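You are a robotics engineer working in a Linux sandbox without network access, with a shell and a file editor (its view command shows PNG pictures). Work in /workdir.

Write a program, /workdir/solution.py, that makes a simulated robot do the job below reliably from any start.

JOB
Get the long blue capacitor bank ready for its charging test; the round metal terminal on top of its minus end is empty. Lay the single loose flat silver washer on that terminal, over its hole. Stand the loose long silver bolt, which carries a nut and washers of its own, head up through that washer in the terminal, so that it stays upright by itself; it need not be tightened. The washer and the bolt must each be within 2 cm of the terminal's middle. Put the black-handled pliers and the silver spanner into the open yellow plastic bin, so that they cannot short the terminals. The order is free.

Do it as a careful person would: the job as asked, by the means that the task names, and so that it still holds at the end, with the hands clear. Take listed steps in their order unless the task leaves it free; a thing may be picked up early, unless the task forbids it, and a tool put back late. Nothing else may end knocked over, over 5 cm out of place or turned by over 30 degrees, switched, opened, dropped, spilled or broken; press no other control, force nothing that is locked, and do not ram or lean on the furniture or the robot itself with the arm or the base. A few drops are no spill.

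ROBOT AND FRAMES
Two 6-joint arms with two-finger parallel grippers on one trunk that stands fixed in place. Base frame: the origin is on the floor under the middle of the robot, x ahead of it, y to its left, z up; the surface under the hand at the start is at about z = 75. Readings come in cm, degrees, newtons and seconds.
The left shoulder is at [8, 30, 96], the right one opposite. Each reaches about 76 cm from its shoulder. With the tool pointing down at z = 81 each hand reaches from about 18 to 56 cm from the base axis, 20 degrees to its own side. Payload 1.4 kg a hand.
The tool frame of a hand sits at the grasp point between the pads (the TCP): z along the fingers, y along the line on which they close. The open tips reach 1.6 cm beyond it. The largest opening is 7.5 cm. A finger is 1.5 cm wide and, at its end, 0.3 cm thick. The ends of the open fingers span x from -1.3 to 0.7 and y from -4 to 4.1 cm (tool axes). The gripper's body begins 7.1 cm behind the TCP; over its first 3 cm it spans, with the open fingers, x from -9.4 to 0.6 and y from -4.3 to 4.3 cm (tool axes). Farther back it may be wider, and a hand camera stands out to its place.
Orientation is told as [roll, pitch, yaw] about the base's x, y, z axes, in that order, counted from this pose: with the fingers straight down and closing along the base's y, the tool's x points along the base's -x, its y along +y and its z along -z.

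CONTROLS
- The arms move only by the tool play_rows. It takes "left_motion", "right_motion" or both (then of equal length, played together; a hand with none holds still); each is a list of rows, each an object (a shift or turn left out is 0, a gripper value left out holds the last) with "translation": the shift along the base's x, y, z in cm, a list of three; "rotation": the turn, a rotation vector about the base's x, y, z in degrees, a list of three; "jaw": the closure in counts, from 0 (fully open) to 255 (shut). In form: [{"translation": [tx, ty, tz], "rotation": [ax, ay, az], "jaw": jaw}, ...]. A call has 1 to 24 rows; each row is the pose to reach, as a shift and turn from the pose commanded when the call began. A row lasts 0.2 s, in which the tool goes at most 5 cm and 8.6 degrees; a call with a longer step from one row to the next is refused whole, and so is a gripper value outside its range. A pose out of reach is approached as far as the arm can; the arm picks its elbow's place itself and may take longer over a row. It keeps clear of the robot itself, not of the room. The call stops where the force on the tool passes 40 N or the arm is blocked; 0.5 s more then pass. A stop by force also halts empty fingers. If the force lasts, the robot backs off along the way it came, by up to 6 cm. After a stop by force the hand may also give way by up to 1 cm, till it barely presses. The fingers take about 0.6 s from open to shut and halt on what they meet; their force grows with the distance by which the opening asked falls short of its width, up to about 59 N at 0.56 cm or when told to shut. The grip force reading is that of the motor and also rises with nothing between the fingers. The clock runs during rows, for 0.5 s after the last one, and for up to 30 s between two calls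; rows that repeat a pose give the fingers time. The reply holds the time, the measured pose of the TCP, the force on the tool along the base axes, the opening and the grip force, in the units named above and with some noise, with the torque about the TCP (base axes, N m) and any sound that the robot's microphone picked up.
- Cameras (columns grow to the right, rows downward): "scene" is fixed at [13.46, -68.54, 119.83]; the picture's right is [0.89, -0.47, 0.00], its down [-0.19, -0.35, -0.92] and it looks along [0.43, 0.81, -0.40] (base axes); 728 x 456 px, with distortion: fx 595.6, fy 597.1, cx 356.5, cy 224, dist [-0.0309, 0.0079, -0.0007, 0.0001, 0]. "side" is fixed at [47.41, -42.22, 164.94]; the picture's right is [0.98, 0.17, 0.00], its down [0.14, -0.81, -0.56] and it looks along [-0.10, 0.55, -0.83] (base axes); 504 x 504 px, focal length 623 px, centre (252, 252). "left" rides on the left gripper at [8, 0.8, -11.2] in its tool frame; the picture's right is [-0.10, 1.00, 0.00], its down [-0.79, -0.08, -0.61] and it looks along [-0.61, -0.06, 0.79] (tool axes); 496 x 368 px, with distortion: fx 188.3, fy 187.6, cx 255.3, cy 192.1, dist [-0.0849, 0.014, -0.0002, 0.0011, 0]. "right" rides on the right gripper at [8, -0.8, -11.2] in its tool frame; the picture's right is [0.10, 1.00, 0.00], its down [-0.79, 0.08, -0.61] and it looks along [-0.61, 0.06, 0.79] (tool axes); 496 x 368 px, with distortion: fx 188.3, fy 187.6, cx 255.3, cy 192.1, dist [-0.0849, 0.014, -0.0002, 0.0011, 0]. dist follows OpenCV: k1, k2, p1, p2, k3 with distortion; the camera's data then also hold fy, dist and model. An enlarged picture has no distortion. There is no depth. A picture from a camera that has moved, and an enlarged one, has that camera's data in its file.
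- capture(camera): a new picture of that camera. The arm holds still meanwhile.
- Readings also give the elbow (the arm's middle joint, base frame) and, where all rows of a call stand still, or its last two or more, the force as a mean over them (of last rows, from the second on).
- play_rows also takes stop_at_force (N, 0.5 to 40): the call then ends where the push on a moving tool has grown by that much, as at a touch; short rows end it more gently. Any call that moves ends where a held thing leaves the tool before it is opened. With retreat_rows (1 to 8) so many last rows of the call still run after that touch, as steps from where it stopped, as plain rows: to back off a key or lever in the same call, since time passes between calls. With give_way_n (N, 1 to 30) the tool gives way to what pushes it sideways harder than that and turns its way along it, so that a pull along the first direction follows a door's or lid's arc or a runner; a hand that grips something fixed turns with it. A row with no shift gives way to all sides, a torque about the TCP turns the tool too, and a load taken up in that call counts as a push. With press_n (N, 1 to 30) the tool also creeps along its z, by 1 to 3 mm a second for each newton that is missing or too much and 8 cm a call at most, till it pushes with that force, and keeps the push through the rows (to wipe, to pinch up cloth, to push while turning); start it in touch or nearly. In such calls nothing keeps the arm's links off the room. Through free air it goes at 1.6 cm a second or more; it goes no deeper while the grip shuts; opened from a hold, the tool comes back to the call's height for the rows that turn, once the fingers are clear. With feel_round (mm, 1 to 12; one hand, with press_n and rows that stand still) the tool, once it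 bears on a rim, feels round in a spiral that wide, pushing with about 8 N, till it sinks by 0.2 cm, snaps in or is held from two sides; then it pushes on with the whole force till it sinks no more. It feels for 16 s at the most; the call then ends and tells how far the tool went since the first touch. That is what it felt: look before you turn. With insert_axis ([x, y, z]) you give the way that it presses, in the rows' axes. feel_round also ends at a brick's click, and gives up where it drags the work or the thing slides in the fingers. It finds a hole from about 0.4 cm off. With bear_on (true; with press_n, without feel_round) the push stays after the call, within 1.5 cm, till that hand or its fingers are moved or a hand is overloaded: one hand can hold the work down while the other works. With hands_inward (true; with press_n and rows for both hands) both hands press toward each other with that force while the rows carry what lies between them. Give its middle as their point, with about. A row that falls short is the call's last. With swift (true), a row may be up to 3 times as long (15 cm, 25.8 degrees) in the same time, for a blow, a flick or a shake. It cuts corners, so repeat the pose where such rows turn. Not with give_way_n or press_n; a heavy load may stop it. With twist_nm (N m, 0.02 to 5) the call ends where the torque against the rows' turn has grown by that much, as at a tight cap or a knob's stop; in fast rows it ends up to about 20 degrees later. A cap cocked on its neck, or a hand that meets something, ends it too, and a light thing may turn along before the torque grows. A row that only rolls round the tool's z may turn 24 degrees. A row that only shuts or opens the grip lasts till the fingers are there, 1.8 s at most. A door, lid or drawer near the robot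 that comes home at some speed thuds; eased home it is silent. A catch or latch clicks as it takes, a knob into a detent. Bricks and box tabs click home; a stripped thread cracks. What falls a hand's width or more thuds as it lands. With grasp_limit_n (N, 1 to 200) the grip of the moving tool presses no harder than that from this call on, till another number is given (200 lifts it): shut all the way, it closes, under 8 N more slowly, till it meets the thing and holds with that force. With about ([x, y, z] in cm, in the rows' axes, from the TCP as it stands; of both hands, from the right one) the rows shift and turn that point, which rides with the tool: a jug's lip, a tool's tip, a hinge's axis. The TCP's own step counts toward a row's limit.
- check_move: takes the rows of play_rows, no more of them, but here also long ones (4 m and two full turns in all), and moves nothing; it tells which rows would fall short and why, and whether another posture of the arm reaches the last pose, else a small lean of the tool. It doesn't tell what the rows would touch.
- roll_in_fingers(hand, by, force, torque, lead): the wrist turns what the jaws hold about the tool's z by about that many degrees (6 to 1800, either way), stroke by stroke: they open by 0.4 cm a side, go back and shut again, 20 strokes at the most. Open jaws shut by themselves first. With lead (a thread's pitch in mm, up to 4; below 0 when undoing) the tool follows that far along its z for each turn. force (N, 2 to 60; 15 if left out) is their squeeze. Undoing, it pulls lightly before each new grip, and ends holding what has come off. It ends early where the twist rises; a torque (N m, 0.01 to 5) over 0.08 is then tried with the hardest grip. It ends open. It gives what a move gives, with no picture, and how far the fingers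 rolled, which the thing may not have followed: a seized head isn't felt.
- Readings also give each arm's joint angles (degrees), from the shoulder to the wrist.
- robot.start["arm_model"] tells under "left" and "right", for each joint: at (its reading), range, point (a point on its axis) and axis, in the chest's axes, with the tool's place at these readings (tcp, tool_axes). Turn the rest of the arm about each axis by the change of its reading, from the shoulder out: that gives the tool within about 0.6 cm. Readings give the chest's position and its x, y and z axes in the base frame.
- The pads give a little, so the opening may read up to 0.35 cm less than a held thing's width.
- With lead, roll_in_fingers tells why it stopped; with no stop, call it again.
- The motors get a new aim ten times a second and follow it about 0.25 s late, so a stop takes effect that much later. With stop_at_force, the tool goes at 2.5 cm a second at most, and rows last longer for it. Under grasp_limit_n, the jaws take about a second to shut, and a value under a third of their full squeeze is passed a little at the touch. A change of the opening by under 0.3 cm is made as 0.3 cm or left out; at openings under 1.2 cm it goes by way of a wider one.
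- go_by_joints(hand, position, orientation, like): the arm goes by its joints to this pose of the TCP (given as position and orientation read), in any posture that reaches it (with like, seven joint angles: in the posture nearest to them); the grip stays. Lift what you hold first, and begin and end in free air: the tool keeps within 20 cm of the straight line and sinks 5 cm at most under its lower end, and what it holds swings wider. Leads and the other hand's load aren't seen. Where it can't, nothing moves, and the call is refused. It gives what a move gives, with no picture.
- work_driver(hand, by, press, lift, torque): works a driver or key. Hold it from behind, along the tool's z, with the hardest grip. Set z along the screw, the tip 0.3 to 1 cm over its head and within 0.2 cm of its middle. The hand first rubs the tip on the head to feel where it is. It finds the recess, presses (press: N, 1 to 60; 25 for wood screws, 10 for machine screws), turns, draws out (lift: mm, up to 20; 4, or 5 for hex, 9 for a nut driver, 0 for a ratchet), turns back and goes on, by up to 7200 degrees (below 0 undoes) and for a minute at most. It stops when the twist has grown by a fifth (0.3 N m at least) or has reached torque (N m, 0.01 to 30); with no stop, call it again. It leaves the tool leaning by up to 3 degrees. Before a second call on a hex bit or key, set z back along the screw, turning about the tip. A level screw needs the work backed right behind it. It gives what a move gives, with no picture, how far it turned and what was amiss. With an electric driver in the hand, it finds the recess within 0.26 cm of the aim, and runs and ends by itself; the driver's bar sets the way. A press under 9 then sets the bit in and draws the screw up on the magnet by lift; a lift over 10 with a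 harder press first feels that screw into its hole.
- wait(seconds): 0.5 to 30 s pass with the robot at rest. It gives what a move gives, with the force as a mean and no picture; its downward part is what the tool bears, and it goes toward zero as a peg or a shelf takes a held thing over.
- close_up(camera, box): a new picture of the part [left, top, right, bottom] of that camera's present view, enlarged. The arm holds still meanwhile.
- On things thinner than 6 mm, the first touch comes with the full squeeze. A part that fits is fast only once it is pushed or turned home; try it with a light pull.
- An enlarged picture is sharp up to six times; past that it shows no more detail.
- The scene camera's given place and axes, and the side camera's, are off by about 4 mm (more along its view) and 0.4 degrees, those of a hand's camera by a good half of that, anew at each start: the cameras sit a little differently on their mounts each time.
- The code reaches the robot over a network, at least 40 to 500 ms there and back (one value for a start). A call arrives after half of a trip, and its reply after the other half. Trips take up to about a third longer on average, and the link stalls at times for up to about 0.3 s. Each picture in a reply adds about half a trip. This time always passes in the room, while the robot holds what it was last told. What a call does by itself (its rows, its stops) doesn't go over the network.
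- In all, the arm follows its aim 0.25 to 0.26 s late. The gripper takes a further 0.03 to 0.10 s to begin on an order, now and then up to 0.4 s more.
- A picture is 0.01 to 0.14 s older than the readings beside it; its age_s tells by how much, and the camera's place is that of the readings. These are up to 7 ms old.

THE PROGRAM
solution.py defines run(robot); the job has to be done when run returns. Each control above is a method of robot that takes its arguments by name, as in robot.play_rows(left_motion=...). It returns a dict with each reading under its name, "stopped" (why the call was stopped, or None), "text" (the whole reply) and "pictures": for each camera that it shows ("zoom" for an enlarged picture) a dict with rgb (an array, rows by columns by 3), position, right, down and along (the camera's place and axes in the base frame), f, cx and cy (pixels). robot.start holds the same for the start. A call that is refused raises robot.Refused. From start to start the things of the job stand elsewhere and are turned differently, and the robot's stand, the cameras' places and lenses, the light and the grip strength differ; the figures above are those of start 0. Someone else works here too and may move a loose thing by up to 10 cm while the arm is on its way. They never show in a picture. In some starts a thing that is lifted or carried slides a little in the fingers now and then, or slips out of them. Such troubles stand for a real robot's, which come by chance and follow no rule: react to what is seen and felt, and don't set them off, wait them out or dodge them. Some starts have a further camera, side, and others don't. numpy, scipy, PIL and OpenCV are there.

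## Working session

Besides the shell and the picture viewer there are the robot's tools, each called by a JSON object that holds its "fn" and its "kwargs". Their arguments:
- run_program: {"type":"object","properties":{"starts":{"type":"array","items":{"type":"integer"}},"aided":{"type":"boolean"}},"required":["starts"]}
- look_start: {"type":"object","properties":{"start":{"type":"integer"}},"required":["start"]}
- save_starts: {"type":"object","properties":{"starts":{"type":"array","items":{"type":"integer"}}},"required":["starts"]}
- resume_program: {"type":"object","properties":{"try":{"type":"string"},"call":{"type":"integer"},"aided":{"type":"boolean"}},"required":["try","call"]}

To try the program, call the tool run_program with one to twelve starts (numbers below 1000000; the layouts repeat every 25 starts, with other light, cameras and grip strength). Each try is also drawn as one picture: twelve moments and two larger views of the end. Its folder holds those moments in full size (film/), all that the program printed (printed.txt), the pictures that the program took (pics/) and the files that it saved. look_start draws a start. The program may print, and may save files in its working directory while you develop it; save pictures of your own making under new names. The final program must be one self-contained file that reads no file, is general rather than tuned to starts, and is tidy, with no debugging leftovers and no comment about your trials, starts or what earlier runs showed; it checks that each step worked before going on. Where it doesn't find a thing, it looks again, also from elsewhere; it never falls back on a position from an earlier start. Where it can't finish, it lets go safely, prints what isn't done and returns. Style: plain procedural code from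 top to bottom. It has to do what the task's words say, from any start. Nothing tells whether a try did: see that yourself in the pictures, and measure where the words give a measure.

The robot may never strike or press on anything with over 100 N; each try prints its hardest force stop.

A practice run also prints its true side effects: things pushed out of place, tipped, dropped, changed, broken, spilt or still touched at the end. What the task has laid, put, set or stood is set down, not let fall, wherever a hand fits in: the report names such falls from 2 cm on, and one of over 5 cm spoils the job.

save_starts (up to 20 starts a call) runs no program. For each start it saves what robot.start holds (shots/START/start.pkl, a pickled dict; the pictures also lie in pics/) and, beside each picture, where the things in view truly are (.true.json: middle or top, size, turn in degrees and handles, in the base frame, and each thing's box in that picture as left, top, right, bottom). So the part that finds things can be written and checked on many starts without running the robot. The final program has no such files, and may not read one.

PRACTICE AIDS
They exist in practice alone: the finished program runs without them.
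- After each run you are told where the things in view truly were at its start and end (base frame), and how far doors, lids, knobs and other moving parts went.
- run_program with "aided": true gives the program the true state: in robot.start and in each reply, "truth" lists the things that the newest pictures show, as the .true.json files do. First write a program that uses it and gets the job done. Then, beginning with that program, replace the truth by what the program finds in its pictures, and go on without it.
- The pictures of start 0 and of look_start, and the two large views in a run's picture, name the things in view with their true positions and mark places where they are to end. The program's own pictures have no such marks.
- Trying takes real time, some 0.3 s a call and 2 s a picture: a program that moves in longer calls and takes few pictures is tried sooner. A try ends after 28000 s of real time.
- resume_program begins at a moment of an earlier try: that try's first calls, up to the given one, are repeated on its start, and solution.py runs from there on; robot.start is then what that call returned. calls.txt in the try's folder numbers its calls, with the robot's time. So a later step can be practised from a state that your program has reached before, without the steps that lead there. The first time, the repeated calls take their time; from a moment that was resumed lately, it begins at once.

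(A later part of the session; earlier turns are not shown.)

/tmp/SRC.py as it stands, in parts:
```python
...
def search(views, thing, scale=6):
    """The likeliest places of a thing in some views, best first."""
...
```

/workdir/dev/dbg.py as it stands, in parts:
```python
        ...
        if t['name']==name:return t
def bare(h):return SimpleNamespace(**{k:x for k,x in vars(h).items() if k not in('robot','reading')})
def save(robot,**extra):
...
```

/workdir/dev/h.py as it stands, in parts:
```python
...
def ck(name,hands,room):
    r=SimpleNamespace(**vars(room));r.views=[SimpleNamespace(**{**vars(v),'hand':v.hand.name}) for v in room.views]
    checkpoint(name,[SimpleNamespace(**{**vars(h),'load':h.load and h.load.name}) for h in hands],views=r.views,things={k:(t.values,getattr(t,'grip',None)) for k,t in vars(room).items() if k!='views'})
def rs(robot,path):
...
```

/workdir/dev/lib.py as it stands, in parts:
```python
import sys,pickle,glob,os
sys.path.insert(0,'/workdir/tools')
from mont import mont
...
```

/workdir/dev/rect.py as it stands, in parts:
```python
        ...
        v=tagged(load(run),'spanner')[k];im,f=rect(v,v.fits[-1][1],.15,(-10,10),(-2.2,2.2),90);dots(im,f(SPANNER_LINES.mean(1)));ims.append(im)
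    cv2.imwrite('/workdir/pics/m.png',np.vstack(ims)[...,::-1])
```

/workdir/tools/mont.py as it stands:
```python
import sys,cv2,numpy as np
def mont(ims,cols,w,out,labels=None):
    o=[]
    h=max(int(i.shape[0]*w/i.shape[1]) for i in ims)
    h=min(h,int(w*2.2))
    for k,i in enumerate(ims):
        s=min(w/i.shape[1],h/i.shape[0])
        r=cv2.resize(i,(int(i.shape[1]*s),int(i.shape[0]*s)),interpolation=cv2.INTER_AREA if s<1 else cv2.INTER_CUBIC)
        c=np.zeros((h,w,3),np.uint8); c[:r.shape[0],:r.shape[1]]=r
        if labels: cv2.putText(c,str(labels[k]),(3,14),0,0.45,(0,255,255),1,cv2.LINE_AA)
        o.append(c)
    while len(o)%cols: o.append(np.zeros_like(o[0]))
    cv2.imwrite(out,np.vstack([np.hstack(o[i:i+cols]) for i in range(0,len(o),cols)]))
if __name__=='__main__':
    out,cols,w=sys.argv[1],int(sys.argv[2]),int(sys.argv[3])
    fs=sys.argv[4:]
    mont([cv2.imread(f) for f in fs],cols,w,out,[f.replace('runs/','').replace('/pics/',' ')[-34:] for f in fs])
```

```bash
cd /workdir && for s in 3; do echo == $s; sed -n '/checkpoint pliers/,$p' runs/028_start$s/log.txt | grep -v settle | cut -c1-190 | head -10; done; echo == 6;  cat runs/028_start6/log.txt | grep -v settle | cut -c1-190 | head -84
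```

```text
== 3
checkpoint pliers call 176
  180 washer MISS 0.22 [70.37 44.88 75.52  0.    0.    0.    0.  ] d [ 0.04 -1.95  0.27  0.  ] w 7.5 tip [55.63 42.83 99.04] [58.0, 10.0, 75.1] -90.0 0
  183 washer MISS 0.02 [ 66.32 -25.62  75.37   0.     0.     0.     0.  ] d [-0.02 -0.96  0.12  0.  ] w 7.5 tip [49.1  -8.81 99.73] [58.0, 10.0, 75.1] -90.0 0
  193 washer ok   0.52 [58.3   9.5  74.41  0.    0.    0.    0.  ] d [ 0.63 -0.5  -0.84  0.  ] w 7.5 tip [48.14 14.03 99.49] [58.0, 10.0, 75.1] -90.0 0
  plan [  0.  -11.1  22.9   0.    0.    0.    0.    0.   -5.5   0.    0. ] 1.0
  198 washer ok   0.47 [59.04  9.62 74.93  0.    0.    0.    0.  ] d [0.75 0.12 0.52 0.  ] w 3.32 tip [58.21  9.51 80.11] [58.0, 10.0, 75.1] -90.0 0
Setback with the washer: a pose is out of the left arm's reach.
matches [597, 829]
  290 washer ok   0.58 [58.39 10.53 74.12  0.    0.    0.    0.  ] d [-0.65  0.91 -0.81  0.  ] w 7.5 tip [48.32  1.26 99.68] [58.0, 10.0, 75.1] -90.0 0
  plan [ 0.  38.7 38.   0.   0.   0.   0.   0.  17.3  0.   0. ] 1810.2
== 6
matches [861, 628]
  83 terminal ok   0.68 [40.82  8.41 89.41  0.    0.    0.    0.  ] d [-0.02 -0.45  0.11  0.  ] w 7.5 tip [38.61 10.21 99.55] [38.5, 24.9, 82.1] -82.0 0
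bank [ 38.48  25.05  75.     0.     0.   278.     0.  ] bin [ 51.71 -19.34  74.69   0.     0.   351.2    0.  ]
checkpoint mapped call 85
  88 spanner ok   0.52 [ 29.85 -29.75  75.36   0.     0.   284.23   0.  ] d [ 0.01  0.25 -0.04  0.23] w 7.5 tip [ 27.04 -30.01  99.26] [30.0, -29.9, 75.4] -75.0 1
  plan [  0.2  55.7   1.2   0.6   1.4   0.6   2.    0.  -28.2   0.3   7.5] 0.4
  92 spanner ok   0.56 [ 29.78 -29.98  75.55   0.     0.   284.18   0.  ] d [-0.07 -0.23  0.18 -0.05] w 3.2 tip [ 30.12 -29.9   80.72] [30.0, -29.9, 75.4] -75.0 1
  95 spanner ok   0.60 [ 29.81 -30.01  75.75   0.     0.   284.2    0.  ] d [ 0.03 -0.02  0.2   0.02] w 3.2 tip [ 29.68 -30.02  77.41] [30.0, -29.9, 75.4] -75.0 1
  99 spanner ok   0.51 [ 29.83 -30.03  75.73   0.     0.   284.27   0.  ] d [ 0.01 -0.02 -0.02  0.06] w 3.2 tip [ 29.9  -30.19  75.84] [30.0, -29.9, 75.4] -75.0 1
  107 spanner ok   0.65 [ 29.24 -30.15  75.64  -0.06  -0.03 -74.5    0.  ] d [-0.58 -0.13 -0.09  0.28] w 1.31 tip [ 29.22 -30.29  75.16] [29.4, -30.1, 75.4] -74.0 1
  111 spanner ok   0.47 [ 28.99 -30.16  78.6   -0.1   -0.05 -74.97   0.  ] d [-0.06 -0.02  0.02 -0.37] w 1.31 tip [ 29.01 -30.27  78.1 ] [29.2, -30.1, 78.3] -74.0 1
  plan [  0.4   1.6   0.  -19.4  -0.5  12.5] 0.4
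   call 112 play_rows stopped: stopped in row 5 (right hand): the held thing left the tool; the commanded pose is now the measured one
Setback with the spanner: the right arm stopped: stopped in row 5 (right hand): the held thing left the tool; the commanded pose is now the measured one.
  120 spanner MISS 0.05 [ 27.7  -30.6   75.28   0.     0.   -66.19   0.  ] d [-1.23 -0.51 -0.12  8.79] w 7.5 tip [ 26.2  -30.08  99.4 ] [29.0, -31.0, 75.2] -27.0 180
  123 spanner MISS 0.02 [ 29.1  -30.56  75.27   0.     0.   286.07   0.  ] d [-0.73 -0.56 -0.13  2.07] w 7.5 tip [ 26.82 -29.98  99.25] [29.0, -31.0, 75.2] -27.0 180
  126 spanner MISS 0.05 [ 16.96 -41.37  75.56   0.     0.   267.53   0.  ] d [ 0.96 -0.54  0.16 -0.47] w 7.5 tip [ 14.47 -39.26  99.39] [29.0, -31.0, 75.2] -27.0 180
  135 spanner ok   0.41 [ 28.88 -30.85  75.4    0.     0.   334.48   0.  ] d [ 0.05 -0.19 -0.   -1.52] w 7.5 tip [ 26.03 -30.46  99.27] [29.0, -31.0, 75.2] -27.0 180
  plan [ -0.1  53.3   1.1   0.5   0.9   0.6   1.9   0.  -14.3   0.4   7.5] 0.3
  139 spanner ok   0.37 [ 28.96 -30.85  75.42   0.     0.   335.15   0.  ] d [ 0.08 -0.    0.02  0.66] w 3.17 tip [ 29.   -30.81  80.76] [29.0, -31.0, 75.2] -27.0 180
  142 spanner ok   0.37 [ 29.   -30.86  75.44   0.     0.   335.33   0.  ] d [ 0.04 -0.01  0.02  0.18] w 3.17 tip [ 28.76 -30.81  77.18] [29.0, -31.0, 75.2] -27.0 180
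  145 spanner ok   0.37 [ 29.02 -30.86  75.49   0.     0.   335.25   0.  ] d [ 0.02  0.    0.04 -0.08] w 3.17 tip [ 28.81 -30.82  75.36] [29.0, -31.0, 75.2] -27.0 180
  153 spanner ok   0.43 [ 29.18 -30.48  75.5    0.     0.   -19.99   0.  ] d [0.16 0.38 0.02 4.14] w 1.27 tip [ 28.95 -31.02  75.14] [29.0, -31.1, 75.2] -25.0 180
  157 spanner ok   0.38 [ 29.11 -30.53  78.57   0.    -0.01 -19.87   0.  ] d [0.04 0.03 0.13 0.22] w 1.27 tip [ 28.83 -31.1   78.08] [28.9, -31.1, 78.2] -25.0 179
  plan [ 0.2  2.4  0.  -0.1 -0.6  7.6] 0.5
  162 spanner ok   0.58 [ 52.19 -17.8   90.88  -0.06  -0.17 -13.17   0.  ] d [-0.16 -0.65 -0.05 -4.52] w 1.27 tip [ 52.25 -17.68  90.35] [52.0, -17.9, 90.9] -14.0 170
  164 bin ok   0.42 [ 51.79 -19.22  74.91   0.     0.   350.93   0.  ] d [ 0.07  0.12  0.22 -0.27] w 1.27 tip [ 52.24 -17.67  90.34] [51.8, -19.4, 81.2] 81.0 0
  plan [  0.8   1.8   0.1 -20.8  -0.8   7.2] 0.5
  172 spanner ok   0.42 [ 53.04 -17.39  75.22   0.     0.   -14.5    0.  ] d [ 0.14  0.25 -0.39  0.34] w 2.85 tip [ 46.45 -19.35  98.97] [53.1, -17.7, 75.8] -15.0 179
checkpoint spanner call 174
  177 pliers ok   0.50 [32.98  3.22 76.41  0.    0.   77.63 -0.07] d [-0.19 -0.45  0.81 -2.37] w 7.47 tip [29.45 -3.19 99.46] [33.8, 0.1, 75.6] 81.0 0
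  plan [ -1.6 -82.4   6.6  -6.3  14.   -0.   -0.5   0.5  -7.5   0.6  -0.2] 1.1
  181 pliers ok   0.45 [33.3   3.51 76.22  0.    0.   79.01 -0.2 ] d [ 0.33  0.29 -0.19  1.38] w 3.98 tip [32.71  1.87 81.94] [33.8, 0.1, 75.6] 81.0 0
  184 pliers ok   0.47 [33.34  3.48 76.19  0.    0.   78.93 -0.14] d [ 0.04 -0.03 -0.03 -0.08] w 3.98 tip [32.92  2.   77.97] [33.8, 0.1, 75.6] 81.0 0
  187 pliers ok   0.44 [33.34  3.52 76.21  0.    0.   78.94  0.13] d [-0.    0.04  0.01  0.  ] w 3.98 tip [32.92  1.91 76.22] [33.8, 0.1, 75.6] 81.0 0
  195 pliers ok   0.42 [32.91  3.51 75.67  0.06  0.01 91.16  6.8 ] d [-0.43 -0.01 -0.53  2.43] w 2.51 tip [33.13  2.19 75.5 ] [34.1, 0.2, 75.8] 91.0 5
  200 pliers ok   0.55 [32.82  3.21 78.1   0.02 -0.01 92.34  4.42] d [0.22 0.   0.28 1.28] w 2.46 tip [32.82  1.89 77.66] [33.8, -0.3, 77.8] 92.0 6
  plan [-0.3 -0.8  0.3 -0.3  0.2  0.9] 0.6
  205 pliers ok   0.67 [ 54.61 -20.31  91.37  -0.13   0.   -10.23   4.61] d [-0.08  0.07  0.11 -0.94] w 2.46 tip [ 53.45 -20.1   90.68] [51.0, -20.4, 90.9] -10.0 9
  207 bin ok   0.42 [ 51.35 -19.4   74.9    0.     0.   350.93   0.  ] d [-0.44 -0.18 -0.01  0.  ] w 2.46 tip [ 53.44 -20.1   90.67] [51.8, -19.4, 81.3] 81.0 0
  plan [-0.2 -1.2  0.  16.8  1.1  1.6] 0.6
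  217 pliers ok   0.49 [ 54.3  -20.42  76.18   0.     0.    -3.92   4.04] d [0.01 0.29 0.38 0.51] w 4.05 tip [ 45.31 -21.86  99.02] [51.0, -21.2, 76.2] -4.0 2
checkpoint pliers call 219
  222 washer ok   0.58 [48.02 -0.07 74.52  0.    0.    0.    0.  ] d [ 0.36 -0.07 -0.73  0.  ] w 7.5 tip [41.36  4.54 99.51] [48.0, 0.0, 75.1] -90.0 0
  plan [  0.   -7.2  12.    0.    0.    0.    0.    0.  -21.9   0.    0. ] 1.0
  226 washer ok   0.42 [48.3   0.23 74.91  0.    0.    0.    0.  ] d [0.28 0.3  0.39 0.  ] w 3.33 tip [47.84 -0.27 80.48] [48.0, 0.0, 75.1] -90.0 0
  231 washer ok   0.67 [48.24  0.16 75.03  0.    0.    0.    0.  ] d [-0.06 -0.07  0.11  0.  ] w 3.33 tip [48.04  0.27 76.97] [48.0, 0.0, 75.1] -90.0 0
  236 washer ok   0.63 [48.23  0.11 75.03  0.    0.    0.    0.  ] d [-0.02 -0.05 -0.    0.  ] w 3.33 tip [48.05  0.2  75.3 ] [48.0, 0.0, 75.1] -90.0 0
  247 washer ok   0.64 [48.18  0.08 75.04  0.01 -0.   -0.02  0.  ] d [-0.04 -0.03  0.02  0.  ] w 2.28 tip [48.15  0.05 74.84] [48.0, 0.0, 75.1] -90.0 0
  251 washer ok   0.51 [48.04  0.26 77.59  0.04 -0.01 -0.01  0.  ] d [ 0.04 -0.02 -0.03  0.  ] w 2.28 tip [47.97  0.26 77.42] [47.8, 0.1, 77.6] -90.0 1
  plan [  0.    0.    0.  -21.8   0.    0. ] 1.0
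  256 washer ok   0.60 [ 40.74   8.46  91.66   0.02  -0.02 -21.74   0.  ] d [-0.08  0.02 -0.04  0.  ] w 2.28 tip [40.72  8.48 91.47] [40.4, 8.3, 91.6] -112.0 1
  258 terminal ok   0.56 [41.07  8.53 89.32  0.    0.    0.    0.  ] d [ 0.25  0.11 -0.1   0.  ] w 2.28 tip [40.72  8.49 91.47] [38.5, 24.9, 82.1] -82.0 0
  plan [  0.    0.    0.  -20.7   0.    0. ] 1.2
  269 washer ok   0.45 [40.88  8.67 89.57  0.    0.    0.    0.  ] d [-0.19  0.15  0.    0.  ] w 2.25 tip [41.02  8.59 89.25] [40.7, 8.5, 89.4] -107.0 0
  273 washer ok   0.60 [40.81  8.54 89.57  0.    0.    0.    0.  ] d [-0.06 -0.13  0.    0.  ] w 3.96 tip [40.72  8.64 91.65] [40.7, 8.5, 89.4] -107.0 0
offset [-0.25  0.01  0.25]
checkpoint washer call 275
  278 bolt ok   0.60 [28.55 15.55 74.8   0.01 -0.01  0.    0.  ] d [-0.28  0.38 -0.2   0.  ] w 7.45 tip [15.55 20.02 99.53] [29.0, 15.0, 78.4] -90.0 0
  plan [  0.  -75.9  11.4   0.    0.    0.    0.    0.   54.    0.    0. ] 1.7
  282 bolt ok   0.60 [28.84 14.87 75.1   0.02  0.    0.    0.  ] d [ 0.29 -0.68  0.29  0.  ] w 3.2 tip [28.71 15.89 85.18] [29.0, 15.0, 78.4] -90.0 0
  286 bolt ok   0.66 [28.88 14.84 75.11  0.02  0.01  0.    0.  ] d [ 0.04 -0.02  0.02  0.  ] w 3.2 tip [28.81 15.31 81.89] [29.0, 15.0, 78.4] -90.0 0
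  290 bolt ok   0.65 [28.91 14.81 75.07  0.02  0.    0.    0.  ] d [ 0.04 -0.04 -0.04  0.  ] w 3.2 tip [28.86 15.28 80.17] [29.0, 15.0, 78.4] -90.0 0
  301 bolt ok   0.65 [28.86 14.73 75.05  0.03  0.    0.    0.  ] d [-0.06 -0.08 -0.02  0.  ] w 1.61 tip [28.95 15.22 80.11] [29.0, 15.0, 78.4] -90.0 1
  305 bolt ok   0.62 [28.77 14.95 77.84  0.03 -0.    0.04  0.  ] d [-0.01  0.03  0.03  0.  ] w 1.61 tip [28.88 15.37 82.88] [28.9, 15.2, 81.1] -90.0 1
  plan [ 0.   0.   0.  51.1  0.   0. ] 1.6
  309 bolt ok   0.56 [40.65  8.67 92.02  0.   -0.   50.48  0.  ] d [-0.14  0.1   0.17  0.  ] w 1.61 tip [40.49  8.77 96.88] [40.4, 8.4, 95.3] -39.0 1
  311 washer ok   0.43 [41.    8.66 89.37  0.    0.    0.    0.  ] d [ 0.18  0.12 -0.2   0.  ] w 1.61 tip [40.49  8.78 96.88] [40.7, 8.5, 89.4] -107.0 0
  plan [ 0.   0.   0.  50.3  0.   0. ] 2.7
  320 bolt ok   0.55 [41.26  8.68 89.63 -0.   -0.   50.35  0.  ] d [0.   0.02 0.02 0.  ] w 1.61 tip [41.05  8.79 94.48] [41.1, 8.5, 92.9] -39.0 1
pull [-0.07  0.14  1.6 ]
  plan [ 0.   0.   0.  52.4  0.   0. ] 2.7
  326 bolt ok   0.56 [40.97  8.66 91.16  0.03 -0.01 51.83  0.  ] d [-0.01 -0.   -0.01  0.  ] w 1.61 tip [40.9   8.72 96.04] [40.8, 8.4, 94.4] -38.0 1
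  328 washer ok   0.35 [41.08  8.63 89.37  0.    0.    0.    0.  ] d [ 0.08 -0.03  0.    0.  ] w 1.61 tip [40.9   8.73 96.04] [40.8, 8.5, 89.4] -104.0 0
  plan [ 0.   0.   0.  50.3  0.   0. ] 2.7
  336 bolt ok   0.54 [41.39  8.62 89.59 -0.01 -0.   50.4   0.  ] d [ 0.01 -0.02 -0.01  0.  ] w 1.61 tip [41.14  8.74 94.45] [41.2, 8.4, 92.9] -39.0 1
pull [-0.09  0.11  1.31]
  plan [ 0.   0.   0.  51.4  0.   0. ] 2.7
  342 bolt ok   0.55 [41.05  8.54 91.21  0.03 -0.01 51.02  0.  ] d [-0.02 -0.03  0.03  0.  ] w 1.61 tip [40.99  8.64 96.06] [40.9, 8.3, 94.4] -39.0 1
  344 washer ok   0.36 [41.08  8.59 89.37  0.    0.    0.    0.  ] d [ 0.   -0.04  0.    0.  ] w 1.61 tip [40.99  8.65 96.07] [40.8, 8.5, 89.4] -104.0 0
  plan [ 0.   0.   0.  50.3  0.   0. ] 2.6
  352 bolt ok   0.55 [41.32  8.61 89.59 -0.   -0.   50.37  0.  ] d [ 0.04 -0.   -0.02  0.  ] w 1.61 tip [41.07  8.76 94.44] [41.1, 8.4, 92.9] -39.0 1
pull [-0.03  0.07  1.43]
  plan [ 0.   0.   0.  52.5  0.   0. ] 2.6
```

```bash
cd /workdir && ls runs/028_start0/pics | wc -l; head -c 600 runs/028_start0/calls.txt; grep -n "close_up" runs/028_start0/calls.txt | sed -n 36,50p | cut -c1-150
```

```text
418
1 3.1 s play_rows
2 4.8 s play_rows
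3 8.1 s play_rows
4 9.8 s play_rows
5 11.3 s play_rows
6 12.7 s wait
7 13.0 s capture
8 14.9 s play_rows
9 16.3 s wait
10 16.7 s capture
11 18.7 s play_rows
12 20.1 s wait
13 20.5 s capture
14 22.1 s wait
15 22.4 s close_up
16 24.7 s play_rows
17 26.1 s wait
18 26.4 s capture
19 28.7 s play_rows
20 30.1 s wait
21 30.5 s capture
22 32.5 s play_rows
23 33.9 s wait
24 34.3 s capture
25 35.9 s wait
26 36.2 s close_up
27 38.1 s play_rows
28 39.5 s wait
29 39.9 s capture
30 41.4 s wait
31 41.8 s close_up
32 44.4 s play_rows
33 45.7 s wait
34 47.1 s wait
35 47.5 s 240:240 434.2 s close_up
245:245 442.1 s close_up
249:249 450.4 s close_up
251:251 452.4 s close_up
256:256 460.1 s close_up
261:261 467.6 s close_up
266:266 477.9 s close_up
270:270 487.1 s close_up
274:274 492.5 s close_up
277:277 496.2 s close_up
289:289 514.6 s close_up
293:293 520.5 s close_up
297:297 529.8 s close_up
299:299 531.9 s close_up
327:327 582.0 s close_up
```

```bash
cd /workdir && sed -i "s/def bare(h):return SimpleNamespace(\*\*{k:x for k,x in vars(h).items() if k not in('robot','reading')})/def bare(h):return SimpleNamespace(**{k:(getattr(x,'name',x) if k=='load' else x) for k,x in vars(h).items() if k not in('robot','reading')})/" dev/dbg.py && sed -i "s/\[SimpleNamespace(\*\*{\*\*vars(h),'load':h.load and h.load.name}) for h in hands\]/hands/" dev/h.py && cat > tools/p.py <<'E'
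# python3 tools/p.py cols width RUN:call,call ...   raw pictures by call number
import sys,glob,cv2,numpy as np,re
sys.path.insert(0,'/workdir/tools')
from mont import mont
cols,w=int(sys.argv[1]),int(sys.argv[2]);ims=[];lab=[]
for a in sys.argv[3:]:
    run,calls=a.split(':')
    L=[l.split() for l in open(f'/workdir/runs/{run}/calls.txt')]
    pc=[int(l[0]) for l in L if l[-1] in('close_up','capture')]
    fs=sorted([f for f in glob.glob(f'/workdir/runs/{run}/pics/*.png') if not re.search(r'/000_',f)],key=lambda f:int(f.split('/')[-1].split('_')[0]))
    pc=pc[len(pc)-len(fs):]
    for c in map(int,calls.split(',')):
        im=cv2.imread(fs[pc.index(c)]);ims.append((255*(im/255.)**.7).astype(np.uint8));lab.append(f'{run} {c}')
mont(ims,cols,w,'/workdir/pics/m.png',lab)
E
ls runs/028_start6/pics | head -8; python3 tools/p.py 3 520 028_start6:258,273,311,320,326,328 028_start0:261,299 028_start1:230,491,499,592; grep -h "at the end" -r runs/026_start2/*.txt | head -c 300; tail -12 runs/026_start2/log.txt | cut -c1-190
```

```text
000_left.json
000_left.png
000_right.json
000_right.png
000_scene.json
000_scene.png
000_side.json
000_side.png
  294 bolt ok   0.44 [ 45.85   8.75  89.37   0.02   0.01 -26.7    0.  ] d [-0.17  0.14  0.08  3.99] w 1.17 tip [45.97  8.97 95.58] [45.8, 8.3, 92.7] -109.0 0
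     settle 4 [-0.02 -0.11 -0.06]
     settle 3 [-0.05 -0.02 -0.01]
     settle 4 [-0.14 -0.08  0.07]
     settle 3 [-0.04 -0.06  0.11]
     settle 3 [ 0.01 -0.09  0.08]
     settle 4 [ 0.02 -0.08  0.15]
     settle 3 [-0.02 -0.04  0.08]
     settle 4 [ 0.2  -0.15  0.1 ]
     settle 4 [ 0.05 -0.04  0.  ]
  367 bolt ok   0.47 [ 45.89   8.84  89.39   0.02   0.02 -24.46   0.  ] d [0.04 0.09 0.02 2.25] w 2.81 tip [45.99  9.13 98.94] [45.8, 8.3, 92.5] 72.0 0
bolt 0.2661406060602121 0.21106996345736206 [0.02 0.02]
```

View /workdir/pics/m.png

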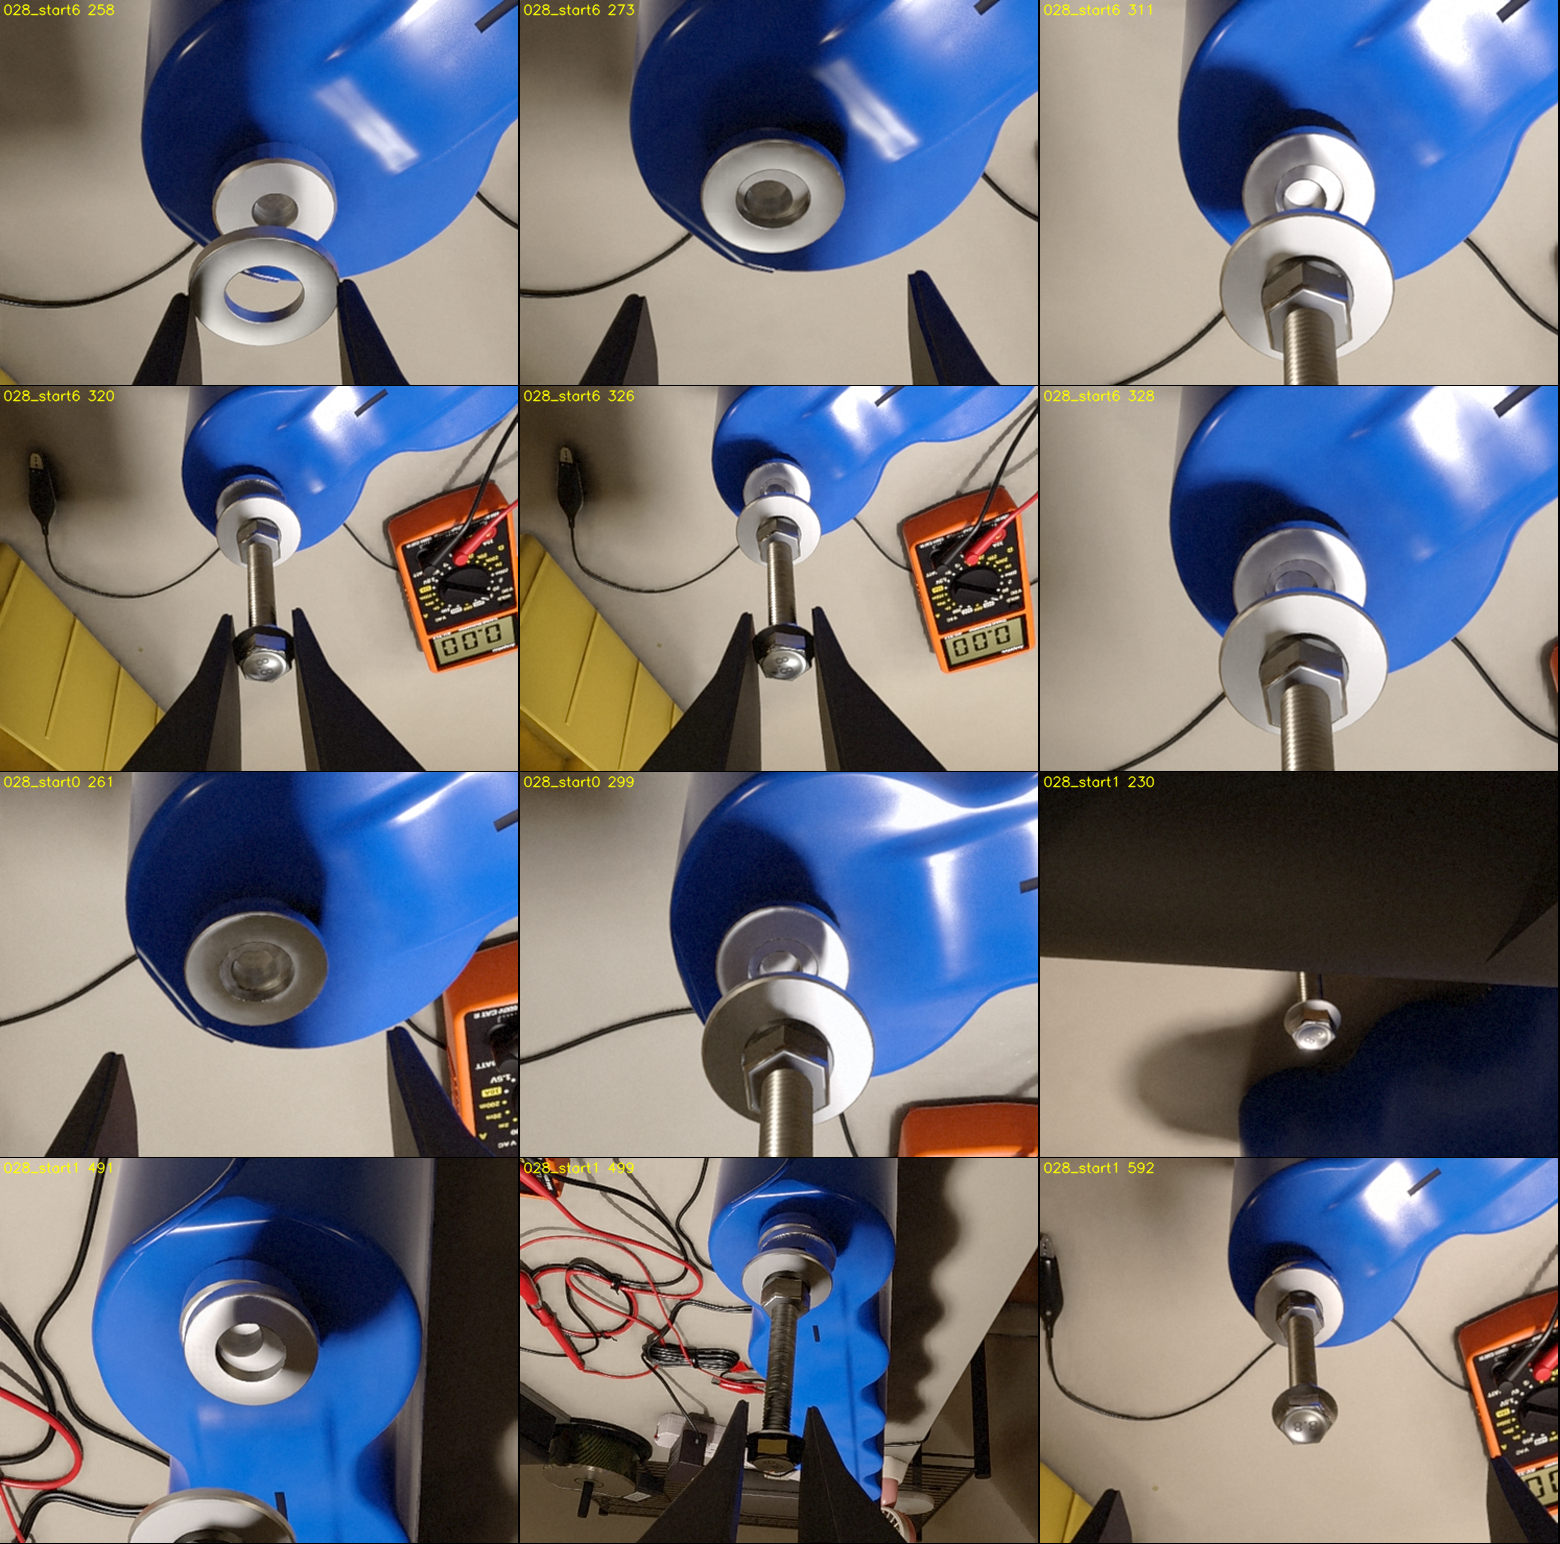

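```bash
cd /workdir && ls runs | tr '\n' ' '; grep -l -i "pull" runs/*/log.txt runs/*/printed.txt 2>/dev/null; for f in $(grep -l -i "pull" runs/0[12]*/log.txt | grep -v 028); do echo $f; grep -B2 -i "^pull" $f | cut -c1-200 | head -14; done; cat dev/e7.py | head -60
```

```text
003_start0 004_start0 005_start1 005_start2 005_start3 006_start2 007_start0 007_start1 007_start2 007_start3 007_start4 007_start5 007_start6 007_start7 008_start11 008_start14 008_start17 008_start3 008_start8 009_start1 009_start3 010_start1 011_start3 012_start1 012_start3 013_start1 014_start1 015_start1 016_start1 017_start1 018_start1 019_start1 020_start0 021_start1 022_start0 022_start1 022_start3 023_start0 023_start3 024_start0 025_start0 026_start0 026_start2 027_start0 028_start0 028_start1 028_start3 028_start6 runs/026_start2/log.txt
runs/028_start0/log.txt
runs/028_start6/log.txt
runs/026_start2/log.txt
     settle 7 [ 0.12 -0.05  0.11]
  288 bolt ok   0.58 [45.91  8.61 89.25 -0.    0.   28.99  0.  ] d [-0.11  0.02  0.08 -1.02] w 1.17 tip [45.57  8.77 95.55] [45.8, 8.3, 92.7] -50.0 1
pull [ 0.02 -0.07  0.17]
def go(robot):
    L=make_hand(robot,'left')
    move(L,(L.tcp+[0,0,6],L.tool),(np.array([L.tcp[0]-3,L.tcp[1],100]),attitude(0,8)))
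    TAG[0]='survey';views=survey(L);print(calibrate([L],views),L.offsets,L.sag,L.mount_shift)
    W=np.array(truth(robot,'washer')['centre']);B=np.array(truth(robot,'minus terminal bolt')['centre']);T=W+[-7.2,8.2,14.2];B[2]=75
    ok=lambda X,y,p:reach_margin(L,tip_pose(X,attitude(y,p)))>5
    pitch=next(p for p in range(11,50,3) if all(ok(X,-10,p) for X in(W,W+8*UP,T,T+4*UP)));print('pitch',pitch)
    R=attitude(-10,pitch);Rh=attitude(-10,max(pitch,30)+8);H=heading(-10)
    TAG[0]='term';set_jaw(L,3.3)
    move(L,tip_pose(T+[-4,-3,9],Rh),tip_pose(T+4*UP,R))
    t,q=see(L,terminal_outline,np.r_[T,0,0],[.5,.5,.4,.01,.01],3);print('term',t[:3]-T,t[3:],q);T=t[:3]
    TAG[0]='washer'
    move(L,tip_pose(np.r_[W[:2]-[3,0],T[2]+4],Rh),tip_pose(W+8*UP,R))
    w,q=see(L,washer_outline,np.r_[W+.15*UP,0,0],[.5,.5,.4,.01,.01],3);print('washer',w[:3]-W,q)
    for d in(2,.2):
        goal=tip_pose(w[:3]+d*UP-.25*H,R);move(L,goal,step=1);left=settle(L,goal,TIP,tries=4)
        w,q=see(L,washer_outline,w,[.15,.15,.15,.01,.01],2.5);print(d,'left',left,'washer',w[:3]-W,round(q,2),'tip-w',tip_now(L)-w[:3])
    move(L,tip_pose(w[:3]-2*UP-.25*H,R),step=.3)
    w,q=see(L,washer_outline,w,[.15,.15,.15,.01,.01],2.5);print('down',round(q,2),'tip-w',tip_now(L)-w[:3],L.reading['left_ft_force'])
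    print('width',set_jaw(L,0,5),set_jaw(L,0,12),L.reading['left_gripper_force'])
    w,q=see(L,washer_outline,w,[.25,.25,.15,.03,.03],2.5);print('washer',w[:3]-W,w[3:],round(q,2),'tip-w',tip_now(L)-w[:3])
    p,Q=tool_pose(L);held=Q.T@(w[:3]-p);print(held)
    move(L,(p+3*UP,Q),step=1);move(L,tip_pose(W+8*UP,R));p,Q=tool_pose(L)
    w,q=see(L,washer_outline,np.r_[p+Q@held,0,0],[.15,.15,.15,.05,.05],2.5);p,Q=tool_pose(L);held=Q.T@(w[:3]-p);print('held',held,w[3:],q,opening(L))
    move(L,tip_pose(np.r_[W[:2]-[3,0],T[2]+4],Rh),tip_pose(T+4*UP,R));TAG[0]='place'
    for d in(3,1.8):
        goal=tip_pose(T+(d+.25)*UP,R,held);move(L,goal,step=1);left=settle(L,goal,held,tries=2)
        v=look(L,T+d/2*UP,3);t,q=fit_outline([v],terminal_outline,np.r_[T,0,0],[.15,.15,.15,.01,.01]);p,Q=v.tool
        w,q2=fit_outline([v],washer_outline,np.r_[p+Q@held,0,0],[.1,.1,.1,.05,.05]);held=Q.T@(w[:3]-p)
        print(d,left,'term',t[:3]-T,round(q,2),'held',held,w[3:],round(q2,2))
        if q>.5:T=t[:3]
    for d in(.3,.05):
        goal=tip_pose(T+(d+.25)*UP,R,held);move(L,goal,step=.5);left=settle(L,goal,held,tries=6);print(d,left)
    look(L,T,2.5);set_jaw(L,3.3)
    w,q=see(L,washer_outline,np.r_[T+.25*UP,0,0],[.2,.2,.15,.03,.03],2.5);print('laid',w[:3]-T,w[3:],q)
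    p,Q=tool_pose(L);move(L,(p+4*UP,Q),step=1)
    w,q=see(L,washer_outline,np.r_[T+.25*UP,0,0],[.2,.2,.15,.03,.03],2.5);print('laid',w[:3]-T,w[3:],q)
    checkpoint('laid',[L],T=T,w=w,B=B,pitch=pitch)
    TAG[0]='bolt'
    pitch=next(p for p in range(11,50,3) if all(ok(X,-10,p) for X in(T+6*UP,T+10*UP)));print('pitch',pitch)
    move(L,tip_pose(T+[-3,0,8],Rh),tip_pose(B+22*UP,attitude(-40,pitch)),tip_pose(B+13*UP,attitude(-50,pitch)))
    b,q=see(L,bolt_outline,np.r_[B,0,0,0],[.4,.4,.25,.015,.015,20],4.5,B+4*UP);print('bolt',b[:3]-B,b[3:],q)
    yaw=(b[5]+30+80)%60-80;print('yaw',yaw);Rb=attitude(yaw,pitch)
    for d in(9,7.4,6.35):
        goal=tip_pose(b[:3]+d*tilted(b[3:5])-.4*heading(yaw),Rb);move(L,goal,step=1);left=settle(L,goal,TIP,tries=2 if d>8 else 6)
        b,q=see(L,bolt_outline,b,[.15,.15,.15,.01,.01,4],3.5,b[:3]+4*UP);print(d,left,'bolt',b[:3]-B,b[3:],round(q,2),'tip-head',tip_now(L)-b[:3]-6.2*tilted(b[3:5]))
    checkpoint('at_bolt',[L],T=T,w=w,b=b,pitch=pitch)
    print('width',set_jaw(L,1.9,5),set_jaw(L,0,5),set_jaw(L,0,200),L.reading['left_gripper_force'])
    b,q=see(L,bolt_outline,b,[.15,.15,.15,.03,.03,4],3.5,b[:3]+4*UP);print('bolt',b[:3]-B,b[3:],round(q,2),'tip-head',tip_now(L)-b[:3]-6.2*tilted(b[3:5]))
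    def in_hand(held):
        v=look(L,tool_pose(L)[0]-2.5*UP,4);p,Q=v.tool;a=Q@held[1]
        b,q=fit_outline([v],bolt_outline,np.r_[p+Q@held[0],a[:2]/a[2],bearing(-Q[:,0])+30],[.2,.2,.15,.03,.03,4])
        held=(Q.T@(b[:3]-p),Q.T@tilted(b[3:5]));print('held',*held,b[3:5],round(q,2),opening(L));return held
    p,Q=tool_pose(L);held=(Q.T@(b[:3]-p),Q.T@tilted(b[3:5]))
    move(L,(p+3*UP,Q),step=1);held=in_hand(held)
    move(L,tip_pose(np.r_[B[:2],T[2]+10],attitude(-30,pitch)),tip_pose(T+2.8*UP,attitude(-10,pitch),held[0]));held=in_hand(held)
    checkpoint('hover',[L],T=T,w=w,held=held,pitch=pitch)
```

```bash
cd /workdir && for f in e8 e9 e10 e11; do echo "# $f"; cut -c1-260 dev/$f.py; done; for r in 015 016 017 018 019 021; do echo "== $r"; cat runs/${r}_start1/printed.txt runs/${r}_start1/log.txt 2>/dev/null | cut -c1-170 | tail -12; done
```

```text
# e8
def go(robot):
    (L,),S=restore(robot,'/workdir/runs/012_start1/at_bolt.pkl');T,w,b,pitch=S['T'],S['w'],S['b'],S['pitch'];B=b[:3].copy();TAG[0]='bolt'
    for attempt in range(5):
        print('width',set_jaw(L,1.9,5),set_jaw(L,0,5),set_jaw(L,0,200),L.reading['left_gripper_force'])
        b,q=see(L,bolt_outline,b,[.15,.15,.15,.03,.03,4],3.5,b[:3]+4*UP);print('bolt',b[:3]-B,b[3:],round(q,2),'tip-head',tip_now(L)-b[:3]-6.2*tilted(b[3:5]))
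        p,Q=tool_pose(L);held=(Q.T@(b[:3]-p),Q.T@tilted(b[3:5]))
        ok=move(L,(p+3*UP,Q),step=1);print(attempt,ok,tool_pose(L)[0]-p,opening(L))
        held=in_hand(L,held,B)
        if opening(L)>.5:
            goal=tip_pose(B,Q,held[0]);move(L,goal,step=1);settle(L,goal,held[0]);held=in_hand(L,held,B)
        set_jaw(L,3.3)
        b,q=see(L,bolt_outline,b,[.4,.4,.15,.01,.01,10],3.5,b[:3]+4*UP);print(q,state(robot))
        if q<.35:return
        yaw=(b[5]+30+80)%60-80;Rb=attitude(yaw,pitch)
        for d in(7.4,6.35):
            goal=tip_pose(b[:3]+d*tilted(b[3:5])-.4*heading(yaw),Rb);move(L,goal,step=1);left=settle(L,goal,TIP,tries=2 if d>8 else 6)
            b,q=see(L,bolt_outline,b,[.15,.15,.15,.01,.01,4],3.5,b[:3]+4*UP)
# e9
def go(robot):
    (L,),S=restore(robot,'/workdir/runs/014_start1/hover.pkl');T,w,held,pitch=S['T'],S['w'],S['held'],S['pitch'];TAG[0]='ins'
    def in_hand(held):
        v=look(L,tool_pose(L)[0]-5*UP,5);p,Q=v.tool;a=Q@held[1]
        b,q=fit_outline([v],bolt_outline,np.r_[p+Q@held[0],a[:2]/a[2],bearing(-Q[:,0])+30],[.1,.1,.1,.02,.02,4])
        held=(Q.T@(b[:3]-p),Q.T@tilted(b[3:5]));print('   held',*held,b[3:5],round(q,2),opening(L),'tip-T',b[:3]-T,truth(robot,'minus terminal bolt')['centre'],truth(robot,'minus terminal bolt')['tilt'],truth(robot,'washer')['centre'],truth(robot,'supercapacit
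    def hole_outline(values,view):
        top=np.r_[values[:2],T[2]]
        return strokes(arc(view,top,UP,.41,-80,80))
    set_jaw(L,0,200)
    w,q=see(L,washer_outline,w,[.1,.1,.1,.01,.01],1.5);print('w',w[:3]-T,q)
    T=T.copy();T[2]=w[2]-.25
    h,q=fit_outline([LOG[-1]],hole_outline,w[:2],[.15,.15]);print('hole-w',h-w[:2],q);T[:2]=h
    R=attitude(-10,pitch)
    for X in(w[:3]+.3*UP,w[:3]-.15*UP,T+.1*UP):
        goal=tip_pose(X,R,held[0]);move(L,goal,step=1);print('left',settle(L,goal,held[0],tries=6));held=in_hand(held)
    checkpoint('in_bore',[L],T=T,w=w,held=held,pitch=pitch)
    p0=read_pose(L)[0]
    L.reading=robot.play_rows(left_motion=[{}]*4,press_n=3,feel_round=3,insert_axis=[0,0,-1]);print(L.reading['text'],read_pose(L)[0]-p0)
    held=in_hand(held)
    for k in range(6):
        L.reading=robot.play_rows(left_motion=[{'translation':[0,0,.5]}]*3);print(read_pose(L)[0]-p0,L.reading['left_ft_force'])
    held=in_hand(held)
# e10
def go(robot):
    (L,),S=restore(robot,'/workdir/runs/016_start1/in_bore.pkl');T,w,held,pitch=S['T'],S['w'],S['held'],S['pitch'];TAG[0]='ins'
    p,Q=tool_pose(L);X=p+Q@held[0];T=X
    move(L,tip_pose(X,Q,held[0]),step=.3);held=in_hand(L,held,T);print(truth(robot,'minus terminal bolt'))
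    head=Q.T@(X+6.4*UP-p)
    for k in range(6):
        p,Q=tool_pose(L)
        move(L,tip_pose(X+(6.4-.5)*UP,turn([0,0,-60])@Q,head),step=2);print(k,L.reading['left_wrist_torque'],L.reading['left_ft_force'])
        move(L,tip_pose(X+6.4*UP,turn([0,0,-60])@Q,head),step=2)
        set_jaw(L,2.6);look(L,X+3*UP,4.5);print('open',state(robot),truth(robot,'minus terminal bolt')['yaw'])
        goal=tip_pose(X+6.4*UP,Q,head);move(L,goal,step=2);settle(L,goal,head,tries=3);print(set_jaw(L,0,25))
    set_jaw(L,3.3);p,Q=tool_pose(L);move(L,(p+3*UP,Q));look(L,X+3*UP,4.5);print(truth(robot,'minus terminal bolt'))
# e11
def go(robot):
    R=make_hand(robot,'right');L=make_hand(robot,'left')
    move(R,(R.tcp+[0,0,8],R.tool))
    sc=make_view(robot.start['pictures']['scene'])
    out=[]
    for k,(P,yaw,w) in enumerate((((33,-22,97),-25,3),((33,-22,97),65,3),((33,-22,97),65,7.5))):
        move(R,(np.array(P,float),attitude(yaw,0)));set_jaw(R,w);come_to_rest(R)
        r=robot.capture(camera='scene');v=make_view(r['pictures']['scene']);v.tool=read_pose(R);v.tag='g';v.opening=opening(R);v.fits=[];v.call=0;LOG.append(v)
== 015
OFF [0, -0.15]
left [ 1.43 -0.52  0.63]
   held [1.81 0.07 7.51] [-0.27 -0.01 -0.96] [ 0.12 -0.04] 0.56 1.19 tip-T [-1.54  0.44 -0.13] [39.8, 13.6, 92.3] 8 [39.3, 13.9, 89.5] [38.5, 29.9, 82.1]
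t: 254.4 1.0]] [4.0, -1.8, 10.8]
   held [1.98 0.09 7.44] [-0.29 -0.01 -0.96] [ 0.13 -0.04] 0.57 1.19 tip-T [-1.6   0.38 -0.14] [39.8, 13.6, 92.3] 8 [39.3, 13.8, 89.6] [38.5, 29.9, 82.1]
   held [1.95 0.09 7.49] [-0.29 -0.01 -0.96] [ 0.15 -0.05] 0.55 1.19 tip-T [-1.57  0.37 -0.09] [39.9, 13.5, 92.3] 9 [39.2, 13.8, 89.6] [38.5, 29.9, 82.1]
OFF [-0.15, 0.1]
left [-1.02  0.29  0.71]
   held [ 2.01 -0.02  7.36] [-0.29  0.01 -0.96] [ 0.07 -0.02] 0.25 1.19 tip-T [ 0.74 -0.32 -0.24] [40.8, 13.2, 92.3] 28 [39.4, 13.7, 89.9] [38.5, 29.9, 82.1]
t: 274.0  [4.7, -1.4, 6.5]
   held [ 2.03 -0.06  7.29] [-0.31  0.01 -0.95] [ 0.05 -0.01] 0.2 1.19 tip-T [ 1.77 -0.62 -0.46] [41.3, 13.2, 92.2] 37 [39.4, 13.7, 89.8] [38.5, 29.9, 82.1]
   held [ 2.29 -0.08  7.28] [-0.34  0.01 -0.94] [ 0.14 -0.02] 0.25 1.19 tip-T [-0.18 -0.16 -0.11] [39.7, 13.5, 92.6] 39 [38.5, 13.9, 88.9] [38.5, 29.9, 82.1]
== 016
left joints allow a turn about the tool's z of: [140.0, -100.0]
the left tool went since the first touch: [-0.01, 0.01, -0.02]
chest position: [0.01, -0.01, 96.01]
chest axes: [[1.0, 0.0, 0.0001], [0.0, 1.0, 0.0], [-0.0001, 0.0, 1.0]] [ 0.05  0.01 -0.11]
   held [ 1.63 -0.05  7.78] [-0.24  0.01 -0.97] [0.02 0.01] 0.58 1.16 tip-T [ 0.72 -0.19  0.1 ] [40.8, 13.3, 92.7] 0 [40.6, 13.4, 89.4] [38.4, 29.9, 82.1]
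[ 0.05  0.03 -0.08] [-4.7, 2.8, 2.5]
[ 0.05  0.02 -0.06] [-6.1, 3.7, -0.8]
[ 0.05  0.02 -0.06] [-4.0, 3.8, -1.9]
[ 0.04  0.04 -0.03] [-4.9, 3.2, -4.2]
[-0.12  0.05  0.64] [-4.0, 1.9, -3.0]
[-0.16  0.06  1.19] [-4.4, 2.6, -1.9]
   held [ 1.46 -0.07  7.87] [-0.22  0.01 -0.97] [0.03 0.  ] 0.56 1.16 tip-T [ 0.49 -0.12  1.4 ] [40.5, 13.4, 93.9] 1 [40.6, 13.4, 89.4] [38.4, 29.9, 82.1]
== 017
['t: 218.2', "left joints allow a turn about the tool's z of: [140.0, -100.0]", 'the left tool went since the first touch: [0.0, -0.05, -0.06]'] [ 0.03 -0.23 -0.15] [4.7,
   held [ 1.37 -0.25  7.82] [-0.21  0.04 -0.98] [0.02 0.01] 0.6 1.16 tip-T [ 0.74 -0.35  0.11] [40.8, 13.3, 92.7] 0 [40.6, 13.4, 89.4] [38.4, 29.9, 82.1]
['t: 236.7', "left joints allow a turn about the tool's z of: [140.0, -100.0]", 'the left tool went since the first touch: [0.02, 0.01, -0.04]'] [ 0.07 -0.23 -0.21] [3.4,
   held [ 1.33 -0.23  7.75] [-0.2   0.04 -0.98] [0.01 0.01] 0.59 1.16 tip-T [ 0.75 -0.33  0.13] [40.8, 13.3, 92.7] 0 [40.6, 13.4, 89.4] [38.4, 29.9, 82.1]
== 018
cone 4 270 [ 0.5  -0.12 -0.22] [0.1, 2.8, 3.7] [40.8, 13.3, 92.7] 0 [40.6, 13.4, 89.4] [38.4, 29.9, 82.1]
cone 4 315 [ 0.38  0.2  -0.21] [-4.2, 5.0, 0.9] [40.8, 13.3, 92.7] 0 [40.6, 13.4, 89.4] [38.4, 29.9, 82.1]
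   held [ 1.74 -0.11  7.65] [-0.26  0.02 -0.97] [0.02 0.01] 0.58 1.16 tip-T [ 0.12  0.11 -0.11] [40.8, 13.3, 92.7] 0 [40.6, 13.4, 89.4] [38.4, 29.9, 82.1]
cone 8 0 [-0.14  0.76 -0.05] [-3.7, 5.8, 2.7] [40.8, 13.3, 92.7] 0 [40.6, 13.4, 89.4] [38.4, 29.9, 82.1]
cone 8 45 [-0.64  0.81  0.02] [-7.6, 4.1, 0.9] [40.8, 13.3, 92.7] 0 [40.6, 13.4, 89.4] [38.4, 29.9, 82.1]
cone 8 90 [-0.93  0.2   0.04] [-0.8, -1.0, 7.0] [40.8, 13.3, 92.7] 0 [40.6, 13.4, 89.4] [38.4, 29.9, 82.1]
cone 8 135 [-0.69 -0.49 -0.01] [4.3, -4.3, 8.2] [40.8, 13.3, 92.7] 0 [40.6, 13.4, 89.4] [38.4, 29.9, 82.1]
cone 8 180 [-0.02 -0.79 -0.02] [1.7, -3.4, 6.9] [40.8, 13.3, 92.7] 0 [40.6, 13.4, 89.4] [38.4, 29.9, 82.1]
cone 8 225 [ 0.56 -0.76 -0.02] [2.8, -1.1, 6.5] [40.8, 13.3, 92.7] 0 [40.6, 13.4, 89.4] [38.4, 29.9, 82.1]
cone 8 270 [ 0.87 -0.18 -0.06] [-0.9, 3.7, 3.1] [40.8, 13.3, 92.7] 0 [40.6, 13.4, 89.4] [38.4, 29.9, 82.1]
cone 8 315 [ 0.59  0.49 -0.03] [-3.4, 5.9, 1.7] [40.8, 13.3, 92.7] 0 [40.6, 13.4, 89.4] [38.4, 29.9, 82.1]
   held [ 1.73 -0.1   7.68] [-0.26  0.02 -0.97] [0.02 0.01] 0.57 1.16 tip-T [ 0.1   0.09 -0.11] [40.8, 13.3, 92.7] 0 [40.6, 13.4, 89.4] [38.4, 29.9, 82.1]
== 019
open [40.8, 13.3, 92.6] 0 [40.6, 13.4, 89.4] [38.4, 29.9, 82.1] 148.0
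1.22
3 [-0.04, 0.08, 0.08] [2.9, -1.3, 3.4]
open [40.8, 13.3, 92.6] 0 [40.6, 13.4, 89.4] [38.4, 29.9, 82.1] 87.0
1.22
4 [-0.1, 0.12, 0.07] [3.3, -1.2, 4.2]
open [40.8, 13.3, 92.6] 0 [40.6, 13.4, 89.4] [38.4, 29.9, 82.1] 28.0
1.19
5 [-0.01, 0.0, 0.05] [2.7, -1.3, 4.7]
open [40.8, 13.3, 92.5] 0 [40.6, 13.4, 89.4] [38.4, 29.9, 82.1] -31.0
1.19
{'name': 'minus terminal bolt', 'centre': [40.8, 13.3, 92.5], 'size': [1.8, 1.8, 6.8], 'yaw': -33.0, 'tilt': 0, 'foot_top_z': [89.2, 95.9]}
== 021
width 2.01 1.26 1.16 58.5
bolt [-0.56  0.15  0.  ] [ 0.01  0.   21.08] 0.59 tip-head [-0.1   0.41  0.15]
3 True [-0.28  0.16  2.57] 1.16
   held [ 1.33 -0.03  7.86] [-0.19  0.01 -0.98] [ 0.02 -0.  ] 0.54 1.16 tip-T [-0.97  0.38  2.64] [28.0, 20.3, 81.0] 1 [40.5, 13.4, 89.4] [38.5, 29.9, 82.1]
   held [ 1.31 -0.03  7.92] [-0.19  0.01 -0.98] [0. 0.] 0.58 1.16 tip-T [-0.01 -0.11 -0.02] [29.0, 19.8, 78.4] 1 [40.5, 13.4, 89.4] [38.5, 29.9, 82.1]
0.5797180435073801 [29.0, 19.9, 78.4] 0 [40.5, 13.4, 89.4] [38.5, 29.9, 82.1]
width 1.97 1.26 1.16 58.9
bolt [ 0.02 -0.09 -0.01] [-0.   -0.   22.68] 0.59 tip-head [-0.12  0.45  0.17]
4 True [-0.28  0.18  2.58] 1.16
   held [1.27 0.02 7.89] [-0.18  0.   -0.98] [ 0.01 -0.  ] 0.53 1.16 tip-T [-0.36  0.15  2.6 ] [28.6, 20.0, 80.9] 1 [40.5, 13.4, 89.4] [38.5, 29.9, 82.1]
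   held [1.25 0.04 7.99] [-0.19 -0.   -0.98] [-0. -0.] 0.58 1.16 tip-T [-0.06 -0.07 -0.04] [28.9, 19.9, 78.4] 1 [40.5, 13.4, 89.4] [38.5, 29.9, 82.1]
0.5795435076218701 [28.9, 19.9, 78.4] 0 [40.5, 13.4, 89.4] [38.5, 29.9, 82.1]
```

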